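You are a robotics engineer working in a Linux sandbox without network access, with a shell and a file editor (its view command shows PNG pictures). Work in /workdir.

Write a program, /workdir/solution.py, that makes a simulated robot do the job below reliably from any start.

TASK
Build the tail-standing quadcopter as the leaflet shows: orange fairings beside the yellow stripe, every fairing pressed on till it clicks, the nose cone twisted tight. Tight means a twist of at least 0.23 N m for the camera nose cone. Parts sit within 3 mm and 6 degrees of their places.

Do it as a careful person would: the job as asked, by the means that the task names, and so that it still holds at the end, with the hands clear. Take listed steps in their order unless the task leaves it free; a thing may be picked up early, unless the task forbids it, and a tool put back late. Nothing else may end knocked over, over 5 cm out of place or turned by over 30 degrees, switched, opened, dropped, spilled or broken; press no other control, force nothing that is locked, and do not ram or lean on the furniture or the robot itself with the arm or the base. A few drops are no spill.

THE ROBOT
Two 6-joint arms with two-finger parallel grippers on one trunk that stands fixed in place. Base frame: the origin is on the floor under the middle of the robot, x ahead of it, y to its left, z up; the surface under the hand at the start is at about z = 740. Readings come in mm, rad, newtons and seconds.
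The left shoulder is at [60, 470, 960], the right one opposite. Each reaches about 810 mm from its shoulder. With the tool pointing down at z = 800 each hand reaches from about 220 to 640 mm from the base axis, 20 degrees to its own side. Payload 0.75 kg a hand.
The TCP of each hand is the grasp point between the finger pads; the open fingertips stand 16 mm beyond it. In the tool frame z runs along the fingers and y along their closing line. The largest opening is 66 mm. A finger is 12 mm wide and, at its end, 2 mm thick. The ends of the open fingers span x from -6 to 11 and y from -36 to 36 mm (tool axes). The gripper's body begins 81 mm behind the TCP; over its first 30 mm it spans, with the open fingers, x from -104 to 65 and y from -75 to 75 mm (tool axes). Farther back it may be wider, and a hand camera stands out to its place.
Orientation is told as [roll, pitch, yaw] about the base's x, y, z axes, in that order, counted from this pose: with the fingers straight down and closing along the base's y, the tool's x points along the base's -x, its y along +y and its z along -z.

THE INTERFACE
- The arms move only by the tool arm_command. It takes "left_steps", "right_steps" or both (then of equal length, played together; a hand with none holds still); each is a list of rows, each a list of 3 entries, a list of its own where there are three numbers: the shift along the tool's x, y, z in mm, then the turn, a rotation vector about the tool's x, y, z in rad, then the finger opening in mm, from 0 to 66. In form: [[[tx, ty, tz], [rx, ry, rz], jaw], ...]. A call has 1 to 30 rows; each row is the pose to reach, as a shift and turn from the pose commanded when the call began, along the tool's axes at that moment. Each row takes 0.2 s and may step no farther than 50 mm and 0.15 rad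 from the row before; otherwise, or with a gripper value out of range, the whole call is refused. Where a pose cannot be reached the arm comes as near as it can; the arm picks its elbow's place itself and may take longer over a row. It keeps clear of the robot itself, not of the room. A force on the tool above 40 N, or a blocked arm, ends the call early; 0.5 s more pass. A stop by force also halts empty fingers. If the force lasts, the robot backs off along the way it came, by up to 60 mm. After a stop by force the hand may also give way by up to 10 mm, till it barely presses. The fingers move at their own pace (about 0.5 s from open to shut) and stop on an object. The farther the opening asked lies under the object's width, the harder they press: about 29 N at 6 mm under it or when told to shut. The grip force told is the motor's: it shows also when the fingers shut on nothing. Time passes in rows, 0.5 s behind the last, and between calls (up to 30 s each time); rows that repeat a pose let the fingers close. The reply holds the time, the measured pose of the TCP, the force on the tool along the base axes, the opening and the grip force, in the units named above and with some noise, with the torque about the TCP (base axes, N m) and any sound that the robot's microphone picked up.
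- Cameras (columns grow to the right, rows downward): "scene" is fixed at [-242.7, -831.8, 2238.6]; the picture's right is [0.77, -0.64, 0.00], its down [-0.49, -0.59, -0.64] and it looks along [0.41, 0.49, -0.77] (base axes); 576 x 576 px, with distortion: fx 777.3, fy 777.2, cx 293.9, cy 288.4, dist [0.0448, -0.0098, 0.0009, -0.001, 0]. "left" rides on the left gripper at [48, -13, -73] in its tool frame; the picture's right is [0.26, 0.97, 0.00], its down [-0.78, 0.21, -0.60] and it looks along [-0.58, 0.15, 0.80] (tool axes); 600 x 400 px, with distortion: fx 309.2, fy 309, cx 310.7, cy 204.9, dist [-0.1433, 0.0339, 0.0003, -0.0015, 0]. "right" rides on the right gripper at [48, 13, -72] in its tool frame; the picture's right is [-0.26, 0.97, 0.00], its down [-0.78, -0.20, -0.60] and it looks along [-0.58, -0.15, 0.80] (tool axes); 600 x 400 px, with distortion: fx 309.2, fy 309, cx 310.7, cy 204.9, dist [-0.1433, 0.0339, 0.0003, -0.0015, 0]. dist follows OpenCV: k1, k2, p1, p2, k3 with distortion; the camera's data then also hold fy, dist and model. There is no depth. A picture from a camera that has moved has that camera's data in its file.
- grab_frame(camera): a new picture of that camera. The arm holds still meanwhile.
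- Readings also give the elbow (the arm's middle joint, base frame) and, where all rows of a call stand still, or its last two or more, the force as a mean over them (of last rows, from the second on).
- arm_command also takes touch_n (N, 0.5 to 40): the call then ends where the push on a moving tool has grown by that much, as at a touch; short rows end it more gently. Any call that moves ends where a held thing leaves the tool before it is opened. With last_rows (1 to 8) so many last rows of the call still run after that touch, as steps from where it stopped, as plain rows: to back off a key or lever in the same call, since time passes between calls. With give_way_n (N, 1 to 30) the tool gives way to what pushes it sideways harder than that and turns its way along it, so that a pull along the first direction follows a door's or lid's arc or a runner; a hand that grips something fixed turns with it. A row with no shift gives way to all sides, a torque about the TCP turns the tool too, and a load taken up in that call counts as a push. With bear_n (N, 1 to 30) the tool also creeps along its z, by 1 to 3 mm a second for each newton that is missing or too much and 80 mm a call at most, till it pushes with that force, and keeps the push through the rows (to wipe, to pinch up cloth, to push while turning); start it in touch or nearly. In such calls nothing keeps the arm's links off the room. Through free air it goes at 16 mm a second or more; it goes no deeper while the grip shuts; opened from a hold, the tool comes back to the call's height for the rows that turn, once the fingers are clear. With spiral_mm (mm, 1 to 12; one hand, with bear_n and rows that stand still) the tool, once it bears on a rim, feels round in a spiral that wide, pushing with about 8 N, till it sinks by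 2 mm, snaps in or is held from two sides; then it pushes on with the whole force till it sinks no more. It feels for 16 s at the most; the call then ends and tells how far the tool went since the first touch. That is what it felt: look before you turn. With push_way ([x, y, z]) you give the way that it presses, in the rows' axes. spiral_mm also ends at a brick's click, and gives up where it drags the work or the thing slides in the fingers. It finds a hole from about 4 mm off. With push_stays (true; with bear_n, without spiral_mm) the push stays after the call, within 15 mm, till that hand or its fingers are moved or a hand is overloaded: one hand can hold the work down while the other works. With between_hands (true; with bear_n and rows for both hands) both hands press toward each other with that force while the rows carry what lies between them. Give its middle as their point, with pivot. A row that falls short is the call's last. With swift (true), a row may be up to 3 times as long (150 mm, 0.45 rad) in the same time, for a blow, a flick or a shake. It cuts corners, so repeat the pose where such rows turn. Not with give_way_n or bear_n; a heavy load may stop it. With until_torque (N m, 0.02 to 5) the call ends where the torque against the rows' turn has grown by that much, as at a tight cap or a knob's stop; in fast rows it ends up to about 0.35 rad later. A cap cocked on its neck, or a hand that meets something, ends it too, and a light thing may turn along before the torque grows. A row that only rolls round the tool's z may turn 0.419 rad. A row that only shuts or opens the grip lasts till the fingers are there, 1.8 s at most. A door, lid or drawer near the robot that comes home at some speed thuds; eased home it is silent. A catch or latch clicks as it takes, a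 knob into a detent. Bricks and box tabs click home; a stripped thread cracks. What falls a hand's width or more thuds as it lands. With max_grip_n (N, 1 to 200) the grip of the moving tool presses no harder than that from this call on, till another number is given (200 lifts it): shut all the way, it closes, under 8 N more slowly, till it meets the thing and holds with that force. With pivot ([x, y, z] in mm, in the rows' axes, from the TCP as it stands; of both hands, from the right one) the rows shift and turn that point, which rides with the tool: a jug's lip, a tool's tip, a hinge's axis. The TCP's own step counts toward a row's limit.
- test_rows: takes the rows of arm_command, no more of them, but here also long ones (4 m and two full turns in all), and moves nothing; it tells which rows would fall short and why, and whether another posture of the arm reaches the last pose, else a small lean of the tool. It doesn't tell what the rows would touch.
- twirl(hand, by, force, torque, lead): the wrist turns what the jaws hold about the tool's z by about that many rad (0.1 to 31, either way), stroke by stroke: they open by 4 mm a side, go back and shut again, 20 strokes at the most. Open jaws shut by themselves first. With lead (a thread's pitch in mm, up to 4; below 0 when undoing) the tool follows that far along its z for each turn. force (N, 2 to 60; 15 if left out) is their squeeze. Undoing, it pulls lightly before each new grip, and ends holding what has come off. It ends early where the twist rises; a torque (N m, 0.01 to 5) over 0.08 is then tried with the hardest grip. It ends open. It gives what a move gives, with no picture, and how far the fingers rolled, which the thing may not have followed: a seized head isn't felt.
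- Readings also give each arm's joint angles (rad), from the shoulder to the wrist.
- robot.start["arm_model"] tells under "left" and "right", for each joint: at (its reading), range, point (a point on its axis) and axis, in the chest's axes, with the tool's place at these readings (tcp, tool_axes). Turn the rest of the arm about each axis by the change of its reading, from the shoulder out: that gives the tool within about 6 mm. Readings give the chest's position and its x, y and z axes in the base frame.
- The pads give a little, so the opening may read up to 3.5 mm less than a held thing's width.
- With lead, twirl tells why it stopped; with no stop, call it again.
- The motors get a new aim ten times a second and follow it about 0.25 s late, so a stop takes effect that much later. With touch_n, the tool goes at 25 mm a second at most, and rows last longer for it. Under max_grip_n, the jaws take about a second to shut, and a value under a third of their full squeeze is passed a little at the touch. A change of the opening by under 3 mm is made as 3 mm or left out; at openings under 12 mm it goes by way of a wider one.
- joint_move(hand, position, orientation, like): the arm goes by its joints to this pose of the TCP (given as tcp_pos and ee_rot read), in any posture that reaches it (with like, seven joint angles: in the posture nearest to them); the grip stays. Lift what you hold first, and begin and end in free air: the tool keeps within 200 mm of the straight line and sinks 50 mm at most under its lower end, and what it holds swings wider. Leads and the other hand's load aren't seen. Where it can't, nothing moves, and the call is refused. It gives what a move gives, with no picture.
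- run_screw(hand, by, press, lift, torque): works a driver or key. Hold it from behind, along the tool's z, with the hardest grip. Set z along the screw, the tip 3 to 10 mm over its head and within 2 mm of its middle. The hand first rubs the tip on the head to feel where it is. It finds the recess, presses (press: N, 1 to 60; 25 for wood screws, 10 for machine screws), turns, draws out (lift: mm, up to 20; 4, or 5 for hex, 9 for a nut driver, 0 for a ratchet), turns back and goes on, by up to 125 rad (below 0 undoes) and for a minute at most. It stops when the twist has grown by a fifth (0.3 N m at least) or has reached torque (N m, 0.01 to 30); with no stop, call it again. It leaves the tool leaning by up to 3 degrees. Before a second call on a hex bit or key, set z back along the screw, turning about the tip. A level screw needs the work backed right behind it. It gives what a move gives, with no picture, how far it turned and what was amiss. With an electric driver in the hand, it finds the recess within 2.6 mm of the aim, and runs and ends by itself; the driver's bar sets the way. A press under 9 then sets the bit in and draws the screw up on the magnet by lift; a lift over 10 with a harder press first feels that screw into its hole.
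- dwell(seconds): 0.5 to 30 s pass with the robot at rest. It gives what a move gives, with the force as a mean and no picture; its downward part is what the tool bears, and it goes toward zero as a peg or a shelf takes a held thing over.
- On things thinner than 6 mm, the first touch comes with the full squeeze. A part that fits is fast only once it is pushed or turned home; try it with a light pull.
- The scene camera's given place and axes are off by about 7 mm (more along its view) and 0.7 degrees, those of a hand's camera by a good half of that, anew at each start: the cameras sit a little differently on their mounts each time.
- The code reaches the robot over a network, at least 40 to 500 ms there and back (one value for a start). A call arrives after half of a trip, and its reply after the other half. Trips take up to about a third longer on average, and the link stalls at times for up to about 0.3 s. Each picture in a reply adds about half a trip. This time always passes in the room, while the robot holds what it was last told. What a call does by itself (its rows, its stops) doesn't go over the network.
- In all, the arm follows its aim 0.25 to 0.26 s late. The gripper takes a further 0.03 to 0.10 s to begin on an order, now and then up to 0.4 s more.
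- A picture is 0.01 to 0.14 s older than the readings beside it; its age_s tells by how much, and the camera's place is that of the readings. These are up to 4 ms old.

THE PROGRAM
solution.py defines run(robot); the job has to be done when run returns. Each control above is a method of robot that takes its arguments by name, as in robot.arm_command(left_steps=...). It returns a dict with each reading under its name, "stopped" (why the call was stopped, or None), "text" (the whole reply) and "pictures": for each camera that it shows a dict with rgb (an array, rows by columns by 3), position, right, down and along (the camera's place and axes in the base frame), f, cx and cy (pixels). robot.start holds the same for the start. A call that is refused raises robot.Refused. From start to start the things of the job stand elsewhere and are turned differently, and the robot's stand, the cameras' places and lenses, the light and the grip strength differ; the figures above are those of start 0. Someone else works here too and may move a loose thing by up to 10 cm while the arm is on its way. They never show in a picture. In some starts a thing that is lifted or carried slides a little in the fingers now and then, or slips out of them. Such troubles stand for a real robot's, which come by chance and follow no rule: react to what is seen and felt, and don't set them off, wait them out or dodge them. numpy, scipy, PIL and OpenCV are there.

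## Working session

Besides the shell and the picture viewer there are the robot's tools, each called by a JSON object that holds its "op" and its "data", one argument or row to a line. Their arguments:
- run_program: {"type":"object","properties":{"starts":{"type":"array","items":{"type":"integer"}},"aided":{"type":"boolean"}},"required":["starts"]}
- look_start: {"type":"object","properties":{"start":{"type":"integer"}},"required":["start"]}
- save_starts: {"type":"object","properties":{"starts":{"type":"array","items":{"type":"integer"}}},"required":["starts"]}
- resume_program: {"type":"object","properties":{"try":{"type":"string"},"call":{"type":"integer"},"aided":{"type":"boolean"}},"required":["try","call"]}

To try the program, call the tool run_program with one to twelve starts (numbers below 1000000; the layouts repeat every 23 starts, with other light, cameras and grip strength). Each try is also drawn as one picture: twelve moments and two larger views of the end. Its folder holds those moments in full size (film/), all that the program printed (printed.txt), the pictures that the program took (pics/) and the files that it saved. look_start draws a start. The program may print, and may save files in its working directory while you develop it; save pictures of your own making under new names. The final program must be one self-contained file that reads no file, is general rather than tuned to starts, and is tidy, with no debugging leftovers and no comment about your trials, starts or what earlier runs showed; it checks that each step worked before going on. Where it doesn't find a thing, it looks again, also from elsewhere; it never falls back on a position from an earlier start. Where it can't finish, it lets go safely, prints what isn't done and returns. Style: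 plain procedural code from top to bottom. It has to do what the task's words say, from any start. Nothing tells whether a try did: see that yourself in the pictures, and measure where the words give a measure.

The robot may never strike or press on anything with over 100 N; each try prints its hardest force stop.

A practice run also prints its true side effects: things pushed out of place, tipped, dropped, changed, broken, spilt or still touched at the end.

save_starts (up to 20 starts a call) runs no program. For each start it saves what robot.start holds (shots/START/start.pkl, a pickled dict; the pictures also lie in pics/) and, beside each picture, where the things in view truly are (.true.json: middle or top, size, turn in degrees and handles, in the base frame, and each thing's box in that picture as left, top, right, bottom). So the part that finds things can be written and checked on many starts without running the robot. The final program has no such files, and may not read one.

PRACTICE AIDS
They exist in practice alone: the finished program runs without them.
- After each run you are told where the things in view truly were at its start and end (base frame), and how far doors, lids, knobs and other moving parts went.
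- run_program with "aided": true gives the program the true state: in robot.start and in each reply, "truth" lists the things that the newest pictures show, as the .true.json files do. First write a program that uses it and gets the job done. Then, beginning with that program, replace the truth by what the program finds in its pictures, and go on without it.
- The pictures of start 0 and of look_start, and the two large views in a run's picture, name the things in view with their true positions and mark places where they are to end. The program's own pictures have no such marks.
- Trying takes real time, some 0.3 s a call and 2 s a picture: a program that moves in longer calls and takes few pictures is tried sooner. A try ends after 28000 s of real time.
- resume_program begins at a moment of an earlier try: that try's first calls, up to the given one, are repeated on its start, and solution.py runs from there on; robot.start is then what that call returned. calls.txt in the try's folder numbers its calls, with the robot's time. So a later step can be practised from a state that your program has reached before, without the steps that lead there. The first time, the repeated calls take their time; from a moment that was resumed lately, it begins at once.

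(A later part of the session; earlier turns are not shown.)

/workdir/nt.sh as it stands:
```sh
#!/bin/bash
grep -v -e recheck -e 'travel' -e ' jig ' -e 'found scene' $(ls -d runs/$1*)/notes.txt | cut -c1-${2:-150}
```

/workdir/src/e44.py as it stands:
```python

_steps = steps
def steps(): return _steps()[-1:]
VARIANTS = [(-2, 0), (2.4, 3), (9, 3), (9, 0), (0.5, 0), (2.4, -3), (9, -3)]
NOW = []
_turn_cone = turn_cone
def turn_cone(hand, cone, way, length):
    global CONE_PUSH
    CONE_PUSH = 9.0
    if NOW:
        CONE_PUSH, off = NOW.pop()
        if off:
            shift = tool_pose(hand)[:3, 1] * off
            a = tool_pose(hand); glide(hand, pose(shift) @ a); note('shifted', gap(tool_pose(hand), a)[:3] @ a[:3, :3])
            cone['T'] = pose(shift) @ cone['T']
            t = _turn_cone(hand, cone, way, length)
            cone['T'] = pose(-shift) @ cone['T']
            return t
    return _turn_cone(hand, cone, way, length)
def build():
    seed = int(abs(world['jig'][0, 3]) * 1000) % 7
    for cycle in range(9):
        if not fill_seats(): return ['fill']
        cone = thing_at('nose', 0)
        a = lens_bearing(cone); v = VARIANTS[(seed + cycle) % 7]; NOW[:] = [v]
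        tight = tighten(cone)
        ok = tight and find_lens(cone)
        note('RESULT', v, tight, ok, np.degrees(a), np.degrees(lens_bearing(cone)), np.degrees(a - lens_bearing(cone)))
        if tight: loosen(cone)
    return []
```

{"op": "run_program", "data": {
  "starts": [207,208,209,210,211,212,227,229]
}}

```text
start 207: the program ran to its end; ended at 1405 s after 723 calls; force stops 1, the hardest at 40 N; side effects: ts body tipped; picture: runs/044_start207/film.png
truly, at the start (base frame, mm): wing middle [564.0, 131.0, 772.0], turned 19.0 degrees; wing motor middle [451.0, -175.0, 771.0], turned -38.0 degrees; wing middle [473.0, 229.0, 772.0], turned -7.0 degrees; wing motor middle [418.0, -218.0, 771.0], turned -38.0 degrees; wing middle [404.0, 320.0, 772.0], turned -17.0 degrees; wing motor middle [385.0, -260.0, 771.0], turned -38.0 degrees; wing middle [532.0, 406.0, 772.0], turned -8.0 degrees; wing motor middle [352.0, -303.0, 771.0], turned -38.0 degrees; blue battery middle [682.0, -196.0, 777.0], turned -67.0 degrees; white fairing middle [612.0, -233.0, 761.0], turned 1.0 degrees; white fairing middle [625.0, -387.0, 761.0], turned -30.0 degrees; orange fairing middle [551.0, -174.0, 761.0], turned 14.0 degrees; orange fairing middle [546.0, -271.0, 761.0], turned 6.0 degrees; camera nose cone middle [686.0, -299.0, 778.0], turned -77.0 degrees; motor stand middle [402.0, -239.0, 759.0], turned -128.0 degrees; striped fuselage middle [525.0, 0.0, 812.0], turned -90.0 degrees
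truly, at the end (base frame, mm): wing middle [564.0, 131.0, 772.0], turned 19.0 degrees; wing motor middle [451.0, -175.0, 771.0], turned -38.0 degrees; wing middle [473.0, 229.0, 772.0], turned -7.0 degrees; wing motor middle [418.0, -218.0, 771.0], turned -38.0 degrees; wing middle [404.0, 320.0, 772.0], turned -17.0 degrees; wing motor middle [385.0, -260.0, 771.0], turned -38.0 degrees; wing middle [532.0, 406.0, 772.0], turned -8.0 degrees; wing motor middle [352.0, -303.0, 771.0], turned -38.0 degrees; blue battery middle [682.0, -196.0, 777.0], turned -67.0 degrees; white fairing middle [612.0, -233.0, 761.0], turned 1.0 degrees; white fairing middle [625.0, -387.0, 761.0], turned -30.0 degrees; orange fairing middle [551.0, -174.0, 761.0], turned 14.0 degrees; orange fairing middle [546.0, -271.0, 761.0], turned 6.0 degrees; camera nose cone middle [309.0, 70.0, 767.0], turned 31.0 degrees
late 1
real 1804 {'joint_move': 4, 'arm_command': 1390, 'grab_frame': 255, 'dwell': 28}
MB 154 cpu 121

start 208: the program ran to its end; ended at 1403 s after 712 calls; force stops 0; side effects: none; picture: runs/044_start208/film.png
truly, at the start (base frame, mm): wing middle [577.0, 123.0, 772.0], turned -33.0 degrees; wing motor middle [320.0, -119.0, 771.0], turned 38.0 degrees; wing middle [485.0, 238.0, 772.0], turned 11.0 degrees; wing motor middle [353.0, -161.0, 771.0], turned 38.0 degrees; wing middle [579.0, 304.0, 772.0], turned -6.0 degrees; wing motor middle [386.0, -204.0, 771.0], turned 38.0 degrees; wing middle [567.0, 390.0, 772.0], turned 41.0 degrees; wing motor middle [419.0, -246.0, 771.0], turned 38.0 degrees; blue battery middle [641.0, -166.0, 777.0], turned -46.0 degrees; white fairing middle [512.0, -232.0, 761.0], turned 28.0 degrees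; white fairing middle [647.0, -254.0, 761.0], turned 18.0 degrees; orange fairing middle [511.0, -145.0, 761.0], turned -5.0 degrees; orange fairing middle [514.0, -320.0, 761.0], turned -28.0 degrees; camera nose cone middle [744.0, -196.0, 778.0], turned -64.0 degrees; striped fuselage middle [525.0, 0.0, 812.0], turned -90.0 degrees; motor stand middle [370.0, -182.0, 759.0], turned -52.0 degrees
truly, at the end (base frame, mm): wing middle [577.0, 123.0, 772.0], turned -33.0 degrees; wing motor middle [320.0, -119.0, 771.0], turned 38.0 degrees; wing middle [485.0, 238.0, 772.0], turned 11.0 degrees; wing motor middle [353.0, -161.0, 771.0], turned 38.0 degrees; wing middle [579.0, 304.0, 772.0], turned -6.0 degrees; wing motor middle [386.0, -204.0, 771.0], turned 38.0 degrees; wing middle [567.0, 390.0, 772.0], turned 41.0 degrees; wing motor middle [419.0, -246.0, 771.0], turned 38.0 degrees; blue battery middle [641.0, -166.0, 777.0], turned -46.0 degrees; white fairing middle [512.0, -232.0, 761.0], turned 28.0 degrees; white fairing middle [647.0, -254.0, 761.0], turned 18.0 degrees; orange fairing middle [511.0, -145.0, 761.0], turned -5.0 degrees; orange fairing middle [514.0, -320.0, 761.0], turned -28.0 degrees; camera nose cone middle [525.0, -1.0, 808.0], turned -4.0 degrees; striped fuselage middle [427.0, -7.0, 811.0], turned -121.0 degrees; motor stand middle [370.0, -182.0, 759.0], turned -52.0 degrees
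late 1
real 1771 {'joint_move': 1, 'arm_command': 1406, 'grab_frame': 252, 'dwell': 6}
MB 155 cpu 100

start 209: the program ran to its end; ended at 1234 s after 567 calls; force stops 4, the hardest at 48 N; side effects: ts body tipped; picture: runs/044_start209/film.png
truly, at the start (base frame, mm): wing middle [558.0, 116.0, 772.0], turned 1.0 degrees; wing motor middle [366.0, -72.0, 771.0], turned 15.0 degrees; wing middle [553.0, 206.0, 772.0], turned 18.0 degrees; wing motor middle [380.0, -124.0, 771.0], turned 15.0 degrees; wing middle [455.0, 301.0, 772.0], turned -3.0 degrees; wing motor middle [394.0, -176.0, 771.0], turned 15.0 degrees; wing middle [653.0, 295.0, 772.0], turned 30.0 degrees; wing motor middle [408.0, -228.0, 771.0], turned 15.0 degrees; blue battery middle [652.0, -194.0, 777.0], turned -31.0 degrees; white fairing middle [512.0, -179.0, 761.0], turned -35.0 degrees; white fairing middle [487.0, -312.0, 761.0], turned 13.0 degrees; orange fairing middle [610.0, -89.0, 761.0], turned -12.0 degrees; orange fairing middle [507.0, -242.0, 761.0], turned 9.0 degrees; camera nose cone middle [698.0, -263.0, 778.0], turned -80.0 degrees; motor stand middle [387.0, -150.0, 759.0], turned -75.0 degrees; striped fuselage middle [525.0, 0.0, 812.0], turned -90.0 degrees
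truly, at the end (base frame, mm): wing middle [558.0, 116.0, 772.0], turned 1.0 degrees; wing motor middle [366.0, -72.0, 771.0], turned 15.0 degrees; wing middle [292.0, 71.0, 772.0], turned -92.0 degrees; wing motor middle [380.0, -124.0, 771.0], turned 15.0 degrees; wing middle [455.0, 301.0, 772.0], turned -3.0 degrees; wing motor middle [394.0, -176.0, 771.0], turned 15.0 degrees; wing middle [653.0, 295.0, 772.0], turned 30.0 degrees; wing motor middle [408.0, -228.0, 771.0], turned 15.0 degrees; blue battery middle [683.0, -119.0, 754.0], turned -33.0 degrees; white fairing middle [512.0, -179.0, 761.0], turned -35.0 degrees; white fairing middle [487.0, -312.0, 761.0], turned 13.0 degrees; orange fairing middle [610.0, -89.0, 761.0], turned -12.0 degrees; orange fairing middle [507.0, -242.0, 761.0], turned 9.0 degrees; camera nose cone middle [623.0, -225.0, 767.0], turned -20.0 degrees
Not done: fill
real 1529 {'joint_move': 11, 'arm_command': 1134, 'grab_frame': 253, 'dwell': 13}
MB 155 cpu 111

start 210: the program ran to its end; ended at 1402 s after 776 calls; force stops 0; side effects: ts nose is still touched; picture: runs/044_start210/film.png
truly, at the start (base frame, mm): wing middle [493.0, 62.0, 772.0], turned 19.0 degrees; wing motor middle [502.0, -246.0, 771.0], turned -3.0 degrees; wing middle [552.0, 133.0, 772.0], turned 7.0 degrees; wing motor middle [499.0, -300.0, 771.0], turned -3.0 degrees; wing middle [543.0, 201.0, 772.0], turned 6.0 degrees; wing motor middle [496.0, -354.0, 771.0], turned -3.0 degrees; wing middle [536.0, 310.0, 772.0], turned 7.0 degrees; wing motor middle [494.0, -408.0, 771.0], turned -3.0 degrees; blue battery middle [670.0, -306.0, 777.0], turned -26.0 degrees; white fairing middle [642.0, -232.0, 761.0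], turned 27.0 degrees; white fairing middle [604.0, -479.0, 761.0], turned -29.0 degrees; orange fairing middle [594.0, -291.0, 761.0], turned 6.0 degrees; orange fairing middle [637.0, -405.0, 761.0], turned -1.0 degrees; camera nose cone middle [742.0, -315.0, 778.0], turned -84.0 degrees; striped fuselage middle [525.0, -100.0, 812.0], turned -90.0 degrees; motor stand middle [498.0, -327.0, 759.0], turned -93.0 degrees
truly, at the end (base frame, mm): wing middle [493.0, 62.0, 772.0], turned 19.0 degrees; wing motor middle [502.0, -246.0, 771.0], turned -3.0 degrees; wing middle [552.0, 133.0, 772.0], turned 7.0 degrees; wing motor middle [499.0, -300.0, 771.0], turned -3.0 degrees; wing middle [543.0, 201.0, 772.0], turned 6.0 degrees; wing motor middle [496.0, -354.0, 771.0], turned -3.0 degrees; wing middle [536.0, 310.0, 772.0], turned 7.0 degrees; wing motor middle [494.0, -408.0, 771.0], turned -3.0 degrees; blue battery middle [670.0, -306.0, 777.0], turned -26.0 degrees; white fairing middle [642.0, -232.0, 761.0], turned 27.0 degrees; white fairing middle [604.0, -479.0, 761.0], turned -29.0 degrees; orange fairing middle [594.0, -291.0, 761.0], turned 6.0 degrees; orange fairing middle [637.0, -405.0, 761.0], turned -1.0 degrees; camera nose cone middle [525.0, -100.0, 911.0], turned -38.0 degrees; striped fuselage middle [525.0, -100.0, 812.0], turned -89.0 degrees; motor stand middle [498.0, -327.0, 759.0], turned -93.0 degrees
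late 0
real 1782 {'joint_move': 2, 'arm_command': 1489, 'grab_frame': 228, 'dwell': 7}
MB 151 cpu 53

start 211: the program ran to its end; ended at 1405 s after 679 calls; force stops 0; side effects: none; picture: runs/044_start211/film.png
truly, at the start (base frame, mm): wing middle [468.0, 154.0, 772.0], turned -32.0 degrees; wing motor middle [382.0, -145.0, 771.0], turned 11.0 degrees; wing middle [546.0, 243.0, 772.0], turned 7.0 degrees; wing motor middle [393.0, -198.0, 771.0], turned 11.0 degrees; wing middle [514.0, 309.0, 772.0], turned -4.0 degrees; wing motor middle [403.0, -251.0, 771.0], turned 11.0 degrees; wing middle [519.0, 402.0, 772.0], turned 7.0 degrees; wing motor middle [414.0, -304.0, 771.0], turned 11.0 degrees; blue battery middle [633.0, -116.0, 777.0], turned -31.0 degrees; white fairing middle [624.0, -238.0, 761.0], turned -10.0 degrees; white fairing middle [692.0, -352.0, 761.0], turned 18.0 degrees; orange fairing middle [541.0, -186.0, 761.0], turned -6.0 degrees; orange fairing middle [568.0, -260.0, 761.0], turned 4.0 degrees; camera nose cone middle [722.0, -230.0, 778.0], turned -85.0 degrees; striped fuselage middle [525.0, 0.0, 812.0], turned -90.0 degrees; motor stand middle [398.0, -225.0, 759.0], turned -79.0 degrees
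truly, at the end (base frame, mm): wing middle [468.0, 154.0, 772.0], turned -32.0 degrees; wing motor middle [382.0, -145.0, 771.0], turned 11.0 degrees; wing middle [546.0, 243.0, 772.0], turned 7.0 degrees; wing motor middle [393.0, -198.0, 771.0], turned 11.0 degrees; wing middle [514.0, 309.0, 772.0], turned -4.0 degrees; wing motor middle [403.0, -251.0, 771.0], turned 11.0 degrees; wing middle [519.0, 402.0, 772.0], turned 7.0 degrees; wing motor middle [414.0, -304.0, 771.0], turned 11.0 degrees; blue battery middle [633.0, -116.0, 777.0], turned -31.0 degrees; white fairing middle [624.0, -238.0, 761.0], turned -10.0 degrees; white fairing middle [692.0, -352.0, 761.0], turned 18.0 degrees; orange fairing middle [541.0, -186.0, 761.0], turned -6.0 degrees; orange fairing middle [568.0, -260.0, 761.0], turned 4.0 degrees; camera nose cone middle [525.0, 0.0, 912.0], turned 2.0 degrees; striped fuselage middle [525.0, 0.0, 812.0], turned -90.0 degrees; motor stand middle [398.0, -225.0, 759.0], turned -79.0 degrees
late 0
real 1746 {'joint_move': 3, 'arm_command': 1483, 'grab_frame': 206, 'dwell': 6}
MB 154 cpu 45

start 212: the program ran to its end; ended at 1402 s after 820 calls; force stops 0; side effects: ts body tipped; picture: runs/044_start212/film.png
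truly, at the start (base frame, mm): wing middle [620.0, 151.0, 772.0], turned -18.0 degrees; wing motor middle [348.0, -184.0, 771.0], turned 29.0 degrees; wing middle [609.0, 235.0, 772.0], turned 4.0 degrees; wing motor middle [374.0, -232.0, 771.0], turned 29.0 degrees; wing middle [501.0, 263.0, 772.0], turned 11.0 degrees; wing motor middle [401.0, -279.0, 771.0], turned 29.0 degrees; wing middle [538.0, 354.0, 772.0], turned 2.0 degrees; wing motor middle [427.0, -326.0, 771.0], turned 29.0 degrees; blue battery middle [682.0, -186.0, 777.0], turned -64.0 degrees; white fairing middle [522.0, -156.0, 761.0], turned -19.0 degrees; white fairing middle [634.0, -365.0, 761.0], turned 27.0 degrees; orange fairing middle [618.0, -174.0, 761.0], turned -27.0 degrees; orange fairing middle [584.0, -258.0, 761.0], turned 24.0 degrees; camera nose cone middle [692.0, -262.0, 778.0], turned -86.0 degrees; striped fuselage middle [525.0, 0.0, 812.0], turned -90.0 degrees
truly, at the end (base frame, mm): wing middle [620.0, 151.0, 772.0], turned -18.0 degrees; wing motor middle [348.0, -184.0, 771.0], turned 29.0 degrees; wing middle [609.0, 235.0, 772.0], turned 4.0 degrees; wing motor middle [374.0, -232.0, 771.0], turned 29.0 degrees; wing middle [501.0, 263.0, 772.0], turned 11.0 degrees; wing motor middle [401.0, -279.0, 771.0], turned 29.0 degrees; wing middle [538.0, 354.0, 772.0], turned 2.0 degrees; wing motor middle [427.0, -326.0, 771.0], turned 29.0 degrees; blue battery middle [682.0, -186.0, 777.0], turned -64.0 degrees; white fairing middle [522.0, -156.0, 761.0], turned -19.0 degrees; white fairing middle [634.0, -365.0, 761.0], turned 27.0 degrees; orange fairing middle [618.0, -174.0, 761.0], turned -27.0 degrees; orange fairing middle [584.0, -258.0, 761.0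], turned 24.0 degrees; camera nose cone middle [526.0, 0.0, 808.0], turned 1.0 degrees
late 1
real 1817 {'joint_move': 1, 'arm_command': 1528, 'grab_frame': 221, 'dwell': 7}
MB 151 cpu 56

start 227: the program ran to its end; ended at 1406 s after 643 calls; force stops 0; side effects: none; picture: runs/044_start227/film.png
truly, at the start (base frame, mm): wing middle [506.0, 167.0, 772.0], turned 8.0 degrees; wing motor middle [415.0, -210.0, 771.0], turned 25.0 degrees; wing middle [619.0, 226.0, 772.0], turned -20.0 degrees; wing motor middle [438.0, -259.0, 771.0], turned 25.0 degrees; wing middle [475.0, 289.0, 772.0], turned -19.0 degrees; wing motor middle [461.0, -308.0, 771.0], turned 25.0 degrees; wing middle [496.0, 381.0, 772.0], turned 21.0 degrees; wing motor middle [484.0, -357.0, 771.0], turned 25.0 degrees; blue battery middle [674.0, -79.0, 777.0], turned -40.0 degrees; white fairing middle [659.0, -170.0, 761.0], turned -1.0 degrees; white fairing middle [629.0, -400.0, 761.0], turned -4.0 degrees; orange fairing middle [471.0, -129.0, 761.0], turned 0.0 degrees; orange fairing middle [591.0, -194.0, 761.0], turned -11.0 degrees; camera nose cone middle [682.0, -240.0, 778.0], turned -76.0 degrees; motor stand middle [449.0, -284.0, 759.0], turned -65.0 degrees; striped fuselage middle [525.0, 0.0, 812.0], turned -90.0 degrees
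truly, at the end (base frame, mm): wing middle [506.0, 167.0, 772.0], turned 8.0 degrees; wing motor middle [415.0, -210.0, 771.0], turned 25.0 degrees; wing middle [619.0, 226.0, 772.0], turned -20.0 degrees; wing motor middle [438.0, -259.0, 771.0], turned 25.0 degrees; wing middle [475.0, 289.0, 772.0], turned -19.0 degrees; wing motor middle [461.0, -308.0, 771.0], turned 25.0 degrees; wing middle [496.0, 381.0, 772.0], turned 21.0 degrees; wing motor middle [484.0, -357.0, 771.0], turned 25.0 degrees; blue battery middle [674.0, -79.0, 777.0], turned -40.0 degrees; white fairing middle [659.0, -170.0, 761.0], turned -1.0 degrees; white fairing middle [629.0, -400.0, 761.0], turned -4.0 degrees; orange fairing middle [471.0, -129.0, 761.0], turned 0.0 degrees; orange fairing middle [591.0, -194.0, 761.0], turned -11.0 degrees; camera nose cone middle [526.0, 0.0, 911.0], turned -30.0 degrees; motor stand middle [449.0, -284.0, 759.0], turned -65.0 degrees
late 0
real 1705 {'joint_move': 2, 'arm_command': 1451, 'grab_frame': 203, 'dwell': 6}
MB 151 cpu 38

start 229: the program ran to its end; ended at 1401 s after 660 calls; force stops 0; side effects: none; picture: runs/044_start229/film.png
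truly, at the start (base frame, mm): wing middle [516.0, 128.0, 772.0], turned 10.0 degrees; wing motor middle [480.0, -168.0, 771.0], turned -24.0 degrees; wing middle [462.0, 221.0, 772.0], turned -4.0 degrees; wing motor middle [459.0, -217.0, 771.0], turned -24.0 degrees; wing middle [462.0, 293.0, 772.0], turned -11.0 degrees; wing motor middle [437.0, -267.0, 771.0], turned -24.0 degrees; wing middle [511.0, 413.0, 772.0], turned 7.0 degrees; wing motor middle [416.0, -316.0, 771.0], turned -24.0 degrees; blue battery middle [709.0, -87.0, 777.0], turned -46.0 degrees; white fairing middle [630.0, -125.0, 761.0], turned 9.0 degrees; white fairing middle [652.0, -379.0, 761.0], turned 24.0 degrees; orange fairing middle [603.0, -207.0, 761.0], turned 9.0 degrees; orange fairing middle [631.0, -306.0, 761.0], turned -28.0 degrees; camera nose cone middle [747.0, -232.0, 778.0], turned -112.0 degrees; striped fuselage middle [525.0, 0.0, 812.0], turned -90.0 degrees; motor stand middle [448.0, -242.0, 759.0], turned -114.0 degrees
truly, at the end (base frame, mm): wing middle [516.0, 128.0, 772.0], turned 10.0 degrees; wing motor middle [480.0, -168.0, 771.0], turned -24.0 degrees; wing middle [462.0, 221.0, 772.0], turned -4.0 degrees; wing motor middle [459.0, -217.0, 771.0], turned -24.0 degrees; wing middle [462.0, 293.0, 772.0], turned -11.0 degrees; wing motor middle [437.0, -267.0, 771.0], turned -24.0 degrees; wing middle [511.0, 413.0, 772.0], turned 7.0 degrees; wing motor middle [416.0, -316.0, 771.0], turned -24.0 degrees; blue battery middle [709.0, -87.0, 777.0], turned -47.0 degrees; white fairing middle [630.0, -125.0, 761.0], turned 9.0 degrees; white fairing middle [652.0, -379.0, 761.0], turned 24.0 degrees; orange fairing middle [603.0, -207.0,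 761.0], turned 9.0 degrees; orange fairing middle [631.0, -306.0, 761.0], turned -28.0 degrees; camera nose cone middle [691.0, 5.0, 767.0], turned 36.0 degrees; striped fuselage middle [469.0, 29.0, 821.0], turned -70.0 degrees; leaflet middle [823.0, 237.0, 873.0], turned -77.0 degrees
late 1
real 1795 {'joint_move': 1, 'arm_command': 1352, 'grab_frame': 209, 'dwell': 34}
MB 155 cpu 192
```

```bash
cd /workdir; for s in 207 208 209 210 211 212 227 229; do echo == $s; ./nt.sh 044_start$s | grep -E "RESULT|stroke|MOVE|fitted|!!|shifted|LOST| lens " | awk '{ if ($2=="lens") {l=$0; next} ; if (l) print "    ",l; l=""; print }' | cut -c1-120 | head -34; done
```

```text
== 207
50 MOVE cone right (nose,0) 0.26 33.00 [689.9 -300.9 739.4]
     77 lens True 91.99 0.88
77 fitted (nose,0) True True [0.3 0.7 2.3 -0.00 -0.00 0.04]
88 shifted [-0.4 -1.8 0.24]
107 stroke right 0.19 29.75 132.14 True
130 stroke right 0.82 -10.12 131.19 True
     134 lens True -0.06 0.90
134 RESULT (9,-3) True True 92.04 -0.01 92.05
162 stroke right 0.00 59.76 132.66 True
     164 lens True 59.04 0.94
190 stroke left 0.00 108.59 133.96 True
     194 lens True 110.78 0.96
194 MOVE cone left (nose,0) 0.23 33.00 [527.8 -1.9 874.5]
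     220 lens True 88.72 0.91
220 fitted (nose,0) True True [0.13 0.22 1.5 -0.00 -0.00 -0.02]
246 stroke right 0.19 27.73 132.33 True
270 stroke right 0.80 -14.26 131.61 True
     274 lens True -3.37 0.92
274 RESULT (-2,0) True True 88.82 -3.27 92.09
302 stroke right 0.00 88.15 133.10 True
     304 lens True 59.50 0.94
330 stroke right 0.02 101.83 134.46 True
     332 lens True 101.69 0.99
332 MOVE cone left (nose,0) 0.23 33.00 [528.0 -1.5 874.3]
     358 lens True 95.43 0.90
358 fitted (nose,0) True False [-0.8 0.9 2.0 -0.00 -0.00 0.10]
359 MOVE cone left (nose,0) 0.23 33.00 [527.4 -0.8 874.1]
     364 lens False 91.14 -0.60
446 !! stopped in row 15 (left hand): the force on the tool passed its limit at 40 N (the readings are from after the 
479 MOVE cone left (table,295,60,30,z1.0) 1.09 50.00 [303.9 -82.5 773.8]
485 MOVE cone right (table,298,-480,0,z-0.3) 4.78 105.00 [294.2 -85.4 773.8]
507 MOVE cone left (table,295,60,30,z1.0) 1.07 50.00 [303.4 -82.8 773.0]
513 MOVE cone right (table,298,-480,0,z-0.3) 4.78 105.00 [294.0 -85.5 773.1]
529 MOVE cone right (table,379,-525,60,z-0.3) 4.33 120.00 [303.2 -80.0 773.3]
== 208
61 MOVE cone right (table,350,120,90,z1.0) 9.82 51.00 [743.1 -195.8 738.9]
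     65 lens True 24.09 0.98
82 MOVE cone right (nose,0) 0.23 33.00 [350.9 122.4 738.6]
     107 lens True 86.99 0.92
107 fitted (nose,0) True True [0.3 0.6 3.3 0.00 -0.00 -0.05]
134 stroke left 0.17 28.19 132.51 True
159 stroke right 0.78 -4.42 131.44 True
     162 lens True -2.90 0.92
162 RESULT (0.50,0) True True 87.36 -2.53 89.89
191 stroke right 0.00 59.21 132.11 True
     193 lens True 55.29 0.95
217 stroke left 0.00 88.32 134.06 True
     220 lens True 104.94 0.81
220 MOVE cone right (nose,0) 0.23 33.00 [524.1 0.3 874.1]
     250 lens True 92.25 0.90
250 fitted (nose,0) True True [-0.13 -0.6 3.1 0.00 -0.00 0.04]
259 shifted [1.2 -1.8 1.1]
278 stroke left 0.17 29.86 132.37 True
303 stroke right 0.93 -11.46 131.51 True
     306 lens True 1.19 0.91
306 RESULT (2.40,-3) True True 92.43 1.37 91.06
334 stroke right 0.00 64.60 132.75 True
     336 lens True 60.17 0.94
342 stroke right 0.00 106.19 133.18 True
     344 lens True 61.35 0.81
369 stroke left 0.00 108.03 131.64 True
     372 lens True 113.84 0.94
372 MOVE cone right (nose,0) 0.23 33.00 [523.9 -0.13 871.9]
     399 lens True 72.64 0.80
399 fitted (nose,0) True False [0.4 0.7 3.6 0.00 0.00 -0.3]
400 MOVE cone right (nose,0) 0.23 33.00 [524.4 2.1 874.5]
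     404 lens True 73.40 0.92
486 !!  the right wrist leant on something, up to 6 N
487 !!  the right wrist leant on something, up to 15 N
== 209
64 MOVE cone right (table,350,120,60,z1.0) 2.95 33.00 [703.3 -257.8 739.5]
     68 lens True 12.30 0.79
70 MOVE cone right (table,350,120,60,z1.0) 3.45 33.00 [704.1 -253.9 739.0]
     74 lens True 11.56 0.92
90 MOVE cone right (nose,0) 0.73 33.00 [350.8 121.5 738.8]
     94 lens True 58.41 0.77
100 !! stopped in row 10 (right hand): the held thing left the tool; the commanded pose is now the measured one heard: t
100 LOST cone [474.5 27.7 931.4]
106 MOVE wing left (table,295,120,-90,z1.0) 0.09 0.00 [509.3 199.4 740.3]
129 MOVE cone left (table,298,420,0,z-0.3) 4.28 105.00 [480.2 204.4 770.0]
142 MOVE cone left (table,295,428,90,z-0.3) 4.31 90.00 [452.1 193.6 767.3]
166 MOVE cone left (table,570,480,90,z1.0) 1.43 62.00 [294.0 430.0 778.0]
189 MOVE cone left (nose,0) 0.31 33.00 [567.2 476.4 739.2]
     221 lens True 43.11 0.96
221 fitted (nose,0) True False [0.6 -0.5 2.3 -0.00 0.00 -0.8]
222 MOVE cone left (nose,0) 0.23 33.00 [527.8 7.1 873.2]
     265 lens True 79.42 0.99
265 fitted (nose,0) True False [-0.4 -0.3 2.4 -0.00 -0.00 -0.20]
266 MOVE cone right (nose,0) 0.23 33.00 [526.7 7.2 873.7]
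     270 lens True 78.33 0.55
350 !! stopped in row 28 (right hand): the force on the tool passed its limit at 40 N (the readings are from after th 
352 !! stopped in row 7 (right hand): the force on the tool passed its limit at 44 N (the readings are from after the 
354 !! stopped in row 7 (right hand): the force on the tool passed its limit at 48 N (the readings are from after the 
356 !! stopped in row 7 (right hand): the force on the tool passed its limit at 48 N (the readings are from after the 
356 LOST cone [565.8 -417.2 884.6]
== 210
51 MOVE cone right (table,350,60,90,z1.0) 9.60 33.00 [748.3 -318.0 739.2]
     56 lens True 5.30 0.97
72 MOVE cone right (nose,0) 0.03 12.00 [348.5 58.8 739.6]
     96 lens True 92.05 0.88
96 fitted (nose,0) True True [0.4 0.3 2.8 -0.00 -0.00 0.04]
124 stroke right 0.18 31.47 131.63 True
151 stroke right 0.87 -8.73 130.83 True
     155 lens True 1.75 0.89
155 RESULT (-2,0) True True 92.26 1.96 90.30
183 stroke right 0.05 60.15 133.21 True
     185 lens True 58.34 0.96
211 stroke right 0.00 111.73 133.82 True
     213 lens True 113.84 0.90
213 MOVE cone right (nose,0) 0.03 12.00 [530.3 -103.7 873.7]
     240 lens True 86.16 0.96
240 fitted (nose,0) True True [-2.4 -1.7 3.3 -0.00 -0.00 -0.07]
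250 shifted [-0.04 2.4 -0.5]
269 stroke right 0.18 29.24 131.91 True
289 stroke right 0.74 -1.60 130.86 True
     293 lens True -0.17 0.91
293 RESULT (2.40,3) True True 86.12 -0.21 86.33
322 stroke right 0.00 57.87 133.16 True
     324 lens True 58.57 0.90
349 stroke right 0.00 111.52 133.97 True
     351 lens True 109.93 0.93
351 MOVE cone right (nose,0) 0.06 12.00 [530.1 -102.9 874.0]
     377 lens True 91.38 0.88
377 fitted (nose,0) True True [-0.24 -0.4 2.2 -0.00 -0.00 0.03]
382 stroke right 0.00 88.51 134.26 True
389 shifted [0.4 2.2 0.4]
408 stroke right 0.17 30.79 132.16 True
434 stroke right 0.79 -14.89 130.99 True
     438 lens True -0.16 0.91
438 RESULT (9,3) True True 91.57 0.03 91.55
== 211
51 MOVE cone right (nose,0) 1.59 40.00 [721.3 -228.3 738.8]
     86 lens True 91.98 0.99
86 fitted (nose,0) True True [0.09 -0.5 2.6 -0.00 -0.00 0.03]
114 stroke right 0.19 30.69 132.00 True
135 stroke right 0.89 -1.12 131.64 True
     139 lens True 1.14 0.90
139 RESULT (9,0) True True 91.53 0.69 90.84
167 stroke right 0.00 64.31 133.42 True
     169 lens True 52.00 0.96
175 stroke right 0.00 79.09 132.01 True
     177 lens True 65.55 0.96
199 stroke right 0.00 92.35 134.43 True
     201 lens True 102.74 0.85
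201 MOVE cone right (nose,0) 0.23 33.00 [523.7 1.0 873.8]
     242 lens True 93.60 0.90
242 fitted (nose,0) True True [-0.21 -1.8 2.0 0.00 -0.00 0.05]
269 stroke right 0.15 31.70 132.12 True
295 stroke left 1.01 -9.61 131.00 True
     297 lens True 2.03 0.90
297 RESULT (0.50,0) True True 92.85 1.28 91.56
323 stroke left 0.00 86.76 132.68 True
     327 lens True 59.66 0.94
352 stroke right 0.00 110.81 134.05 True
     354 lens True 112.01 0.96
354 MOVE cone right (nose,0) 0.23 33.00 [522.9 0.9 873.9]
     379 lens True 87.36 0.92
379 fitted (nose,0) True True [-0.3 -0.25 2.6 -0.00 0.00 -0.05]
388 shifted [-0.7 -1.6 0.7]
407 stroke right 0.19 27.58 132.37 True
435 stroke left 0.84 -14.42 131.01 True
     437 lens True -3.50 0.93
437 RESULT (2.40,-3) True True 87.18 -3.67 90.85
464 stroke right 0.00 60.37 132.95 True
     466 lens True 55.88 0.95
== 212
50 MOVE cone right (table,350,120,60,z1.0) 2.85 24.00 [694.0 -263.3 739.5]
     55 lens True 2.97 0.88
73 MOVE cone right (nose,0) 0.23 33.00 [348.3 119.9 740.6]
     97 lens True 91.12 0.89
97 fitted (nose,0) True True [-0.01 -0.5 2.3 0.00 -0.00 0.02]
106 shifted [0.7 -2.5 0.9]
125 stroke right 0.20 33.92 132.79 True
146 stroke right 0.96 -1.39 131.24 True
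     150 lens True -0.18 0.91
150 RESULT (2.40,-3) True True 91.19 -0.11 91.30
180 stroke right 0.00 61.88 132.49 True
     182 lens True 59.15 0.94
206 stroke right 0.00 109.94 134.32 True
     208 lens True 109.37 0.97
208 MOVE cone left (nose,0) 0.23 33.00 [526.8 -0.7 874.6]
     236 lens True 85.89 0.92
236 fitted (nose,0) True True [0.3 0.4 2.0 -0.00 -0.00 -0.07]
246 shifted [-0.3 -1.1 1.0]
265 stroke right 0.17 26.21 132.25 True
287 stroke left 0.98 -3.83 131.25 True
     289 lens True -4.54 0.94
289 RESULT (9,-3) True True 86.18 -4.25 90.43
317 stroke right 0.00 56.27 132.46 True
     319 lens True 53.59 0.96
344 stroke right 0.00 103.80 134.43 True
     346 lens True 105.20 0.98
346 MOVE cone right (nose,0) 0.23 33.00 [526.4 -1.5 874.7]
     373 lens True 92.91 0.89
373 fitted (nose,0) True True [0.3 0.06 2.3 -0.00 -0.00 0.06]
400 stroke right 0.18 31.64 132.20 True
422 stroke left 0.73 1.31 130.99 True
     424 lens True 0.96 0.91
424 RESULT (-2,0) True True 93.28 1.33 91.94
452 stroke right 0.00 60.85 132.61 True
== 227
55 MOVE cone right (nose,0) 0.23 33.00 [682.9 -239.8 738.6]
     88 lens True 91.31 0.94
88 fitted (nose,0) True True [0.4 1.7 3.0 -0.00 -0.00 0.03]
100 shifted [0.4 3.8 1.0]
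119 stroke right 0.18 30.18 132.41 True
141 stroke left 0.72 0.83 130.66 True
155 stroke left 1.05 1.26 130.93 True
     157 lens True 1.00 0.90
157 RESULT (2.40,3) True True 91.47 1.16 90.31
183 stroke left 0.00 60.12 132.62 True
     187 lens True 58.76 0.93
213 stroke right 0.00 109.60 134.01 True
     215 lens True 109.29 0.97
215 MOVE cone right (nose,0) 0.22 33.00 [521.6 -1.4 874.0]
     271 lens True 90.05 0.91
271 fitted (nose,0) True True [-0.06 0.3 2.2 -0.00 -0.00 0.00]
280 shifted [2.1 1.4 1.3]
299 stroke right 0.23 29.49 132.66 True
321 stroke right 1.03 -12.24 131.45 True
     325 lens True -0.46 0.90
325 RESULT (9,3) True True 90.20 -0.31 90.51
353 stroke left 0.00 91.99 133.00 True
     357 lens True 56.96 0.93
382 stroke right 0.00 107.04 134.32 True
     384 lens True 107.54 0.98
384 MOVE cone right (nose,0) 0.23 33.00 [522.1 -1.5 874.0]
     409 lens True 91.69 0.91
409 fitted (nose,0) True True [0.13 -0.20 2.2 -0.00 -0.00 0.03]
439 stroke right 0.21 31.19 132.17 True
462 stroke right 0.84 -1.18 131.44 True
     466 lens True 0.53 0.90
466 RESULT (9,0) True True 91.78 0.62 91.16
495 stroke right 0.00 63.26 133.10 True
     497 lens True 59.13 0.94
== 229
50 MOVE cone right (table,350,120,60,z1.0) 3.44 46.00 [750.1 -239.2 738.7]
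     55 lens True -21.58 0.87
73 MOVE cone right (nose,0) 0.23 33.00 [351.3 121.1 739.4]
     98 lens True 91.15 0.90
98 fitted (nose,0) True True [0.6 0.4 2.2 -0.00 -0.00 0.03]
126 stroke right 0.18 34.67 132.42 True
147 stroke right 0.92 -1.48 131.23 True
     151 lens True 0.13 0.91
151 RESULT (9,0) True True 91.45 0.43 91.02
180 stroke right 0.00 62.59 132.75 True
     182 lens True 58.11 0.94
206 stroke right 0.00 103.99 132.34 True
     208 lens True 115.57 0.93
208 MOVE cone right (nose,0) 0.23 33.00 [530.6 -7.7 873.3]
     233 lens True 91.77 0.90
233 fitted (nose,0) True True [-1.1 -0.20 2.0 -0.00 -0.00 0.04]
261 stroke right 0.21 34.52 132.33 True
284 stroke right 0.78 -0.63 131.51 True
     287 lens True 0.45 0.90
287 RESULT (0.50,0) True True 92.06 0.74 91.32
317 stroke right 0.00 63.45 132.84 True
     319 lens True 58.48 0.94
344 stroke right 0.02 112.70 133.94 True
     346 lens True 111.73 0.96
346 MOVE cone right (nose,0) 0.23 33.00 [529.7 -5.6 873.7]
     350 lens True 132.40 0.24
352 MOVE cone right (nose,0) 0.73 33.00 [529.9 -5.5 874.1]
     354 lens True 110.89 0.69
356 MOVE cone left (nose,0) 1.23 33.00 [529.9 -5.3 873.8]
     398 lens True 95.40 0.89
398 fitted (nose,0) True False [-0.4 -0.04 2.5 -0.00 0.00 0.10]
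399 MOVE cone right (nose,0) 1.23 33.00 [529.5 -5.4 873.8]
     403 lens True 93.36 0.77
491 MOVE cone right (nose,0) 1.83 40.00 [296.6 121.3 740.0]
```

```bash
cd /workdir; ./nt.sh 044_start207 | awk '$1>=332 && $1<=400' | cut -c1-130; echo; ./nt.sh 044_start212 | grep -E "RESULT|stroke|MOVE|fitted|!!|shifted|LOST" | tail -n +21 | head -20 | cut -c1-120; for s in 210 211 227; do ./nt.sh 044_start$s | grep -E "RESULT|fitted" | cut -c1-120; done
```

```text
332 seated cone (nose,0) [0.6 -0.6 2.6 0.20] 0.75 0.95 0.95
332 lens True 101.69 0.99
332 MOVE cone left (nose,0) 0.23 33.00 [528.0 -1.5 874.3]
335 seated cone (nose,0) [0.4 -0.5 2.2 0.16] 0.74 0.91 0.94
335 lens False 99.17 -0.45
337 seated cone (nose,0) [0.4 -0.5 2.9 0.13] 0.81 0.96 0.95
337 lens False 97.54 -0.60
340 hover 2 [0.4 0.12 0.10]
341 gripped cone left 55.00 23.70
343 held cone [0.04 -0.07 1.0 -0.00 -0.00 -0.00] 0.83 105.60
345 held cone [0.03 0.19 0.03 0.01 -0.00 0.00] 0.83 105.05
345 fuselage [-0.05 -0.12 0.23] 0.80 175.17
349 hover 2 [0.3 0.4 -1.7]
351 held cone [0.21 0.15 0.05 0.01 -0.01 0.00] 0.94 118.28
351 fuselage [0.5 -0.19 0.7] 0.86 151.67
351 probe (nose,0) 0 [0.3 0.3 2.9] [-0.3 -0.3 4.7]
351 release (nose,0) [-0.3 0.3 2.9]
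355 seated cone (nose,0) [-0.8 0.4 1.7 0.07] 0.75 0.89 0.94
355 lens False 93.92 -0.51
358 seated cone (nose,0) [-0.8 0.9 2.0 0.10] 0.80 0.91 0.95
358 lens True 95.43 0.90
358 fitted (nose,0) True False [-0.8 0.9 2.0 -0.00 -0.00 0.10]
359 CP 1 open 654.50
359 MOVE cone left (nose,0) 0.23 33.00 [527.4 -0.8 874.1]
362 seated cone (nose,0) [-0.6 0.6 2.2 0.07] 0.69 0.92 0.94
362 lens False 93.75 -0.46
364 seated cone (nose,0) [-0.8 0.8 2.3 0.02] 0.79 0.96 0.94
364 lens False 91.14 -0.60
367 hover 2 [0.4 -0.3 0.3]
368 gripped cone left 55.00 24.00
370 held cone [-0.18 0.07 0.4 0.00 0.00 0.00] 0.89 113.00
372 held cone [-1.6 -1.0 -0.02 -0.04 0.07 -0.00] 0.83 108.12
372 fuselage [1.3 -0.09 0.6] 0.07 14.18
376 hover 2 [0.8 -8.5 14.8]
377 held cone [2.2 0.8 1.0 0.04 -0.10 -0.00] 0.92 117.11
377 fuselage [0.4 -0.5 0.5] 0.13 20.48
377 probe (nose,0) 0 [-6.2 0.02 24.7] [9.8 -10.0 12.0]
383 hover 2 [2.8 -2.8 17.1]
384 held cone [1.0 0.6 0.4 0.03 -0.04 -0.00] 0.91 113.21
384 fuselage [0.4 -0.5 0.5] 0.16 26.65
384 probe (nose,0) 0 [-1.7 -2.2 26.5] [5.0 -2.4 13.4]
390 hover 2 [2.9 -3.1 17.2]
391 held cone [1.2 0.9 0.5 0.04 -0.05 -0.00] 0.88 110.52
391 fuselage [0.20 -0.5 0.5] 0.13 21.93
391 probe (nose,0) 0 [-1.9 -2.0 26.7] [1.5 -0.9 12.3]
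397 hover 2 [2.1 -2.9 17.2]
398 held cone [0.7 0.5 0.3 0.02 -0.03 -0.00] 0.86 108.45
398 fuselage [0.4 -0.4 0.5] 0.04 6.69
398 probe (nose,0) 0 [-2.1 -1.6 26.5] [0.10 1.0 12.1]

422 stroke left 0.73 1.31 130.99 True
424 RESULT (-2,0) True True 93.28 1.33 91.94
452 stroke right 0.00 60.85 132.61 True
478 stroke right 0.00 111.30 133.99 True
480 MOVE cone right (nose,0) 0.23 33.00 [526.5 -1.5 874.7]
508 fitted (nose,0) True True [0.6 -0.3 2.7 -0.00 -0.00 0.04]
517 shifted [0.09 4.0 -1.5]
536 stroke right 0.17 30.47 131.95 True
558 stroke left 0.94 1.12 130.98 True
560 RESULT (2.40,3) True True 92.23 1.08 91.15
588 stroke right 0.00 61.27 131.84 True
615 stroke left 0.00 93.03 134.32 True
620 MOVE cone right (nose,0) 0.23 33.00 [527.2 -1.7 874.7]
655 fitted (nose,0) True False [0.04 0.15 2.4 -0.00 0.00 -0.12]
656 MOVE cone right (nose,0) 0.22 33.00 [527.5 -0.9 874.2]
748 MOVE cone right (nose,0) 0.76 33.00 [293.7 119.8 740.6]
771 !!  heard: thud
96 fitted (nose,0) True True [0.4 0.3 2.8 -0.00 -0.00 0.04]
155 RESULT (-2,0) True True 92.26 1.96 90.30
240 fitted (nose,0) True True [-2.4 -1.7 3.3 -0.00 -0.00 -0.07]
293 RESULT (2.40,3) True True 86.12 -0.21 86.33
377 fitted (nose,0) True True [-0.24 -0.4 2.2 -0.00 -0.00 0.03]
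438 RESULT (9,3) True True 91.57 0.03 91.55
522 fitted (nose,0) True True [-0.01 -0.6 3.1 -0.00 -0.00 -0.04]
599 RESULT (9,0) True True 87.46 0.44 87.02
695 fitted (nose,0) True True [-0.8 -0.5 2.8 -0.00 -0.00 -0.01]
754 RESULT (0.50,0) True True 89.25 -2.18 91.44
86 fitted (nose,0) True True [0.09 -0.5 2.6 -0.00 -0.00 0.03]
139 RESULT (9,0) True True 91.53 0.69 90.84
242 fitted (nose,0) True True [-0.21 -1.8 2.0 0.00 -0.00 0.05]
297 RESULT (0.50,0) True True 92.85 1.28 91.56
379 fitted (nose,0) True True [-0.3 -0.25 2.6 -0.00 0.00 -0.05]
437 RESULT (2.40,-3) True True 87.18 -3.67 90.85
529 fitted (nose,0) True True [-0.5 -0.7 2.1 -0.00 -0.00 0.06]
588 RESULT (9,-3) True True 93.65 2.68 90.97
678 fitted (nose,0) True True [-0.5 -1.1 2.7 0.00 -0.00 0.05]
88 fitted (nose,0) True True [0.4 1.7 3.0 -0.00 -0.00 0.03]
157 RESULT (2.40,3) True True 91.47 1.16 90.31
271 fitted (nose,0) True True [-0.06 0.3 2.2 -0.00 -0.00 0.00]
325 RESULT (9,3) True True 90.20 -0.31 90.51
409 fitted (nose,0) True True [0.13 -0.20 2.2 -0.00 -0.00 0.03]
466 RESULT (9,0) True True 91.78 0.62 91.16
555 fitted (nose,0) True True [0.23 0.7 2.6 -0.00 -0.00 0.06]
613 RESULT (0.50,0) True True 93.57 2.88 90.69
```

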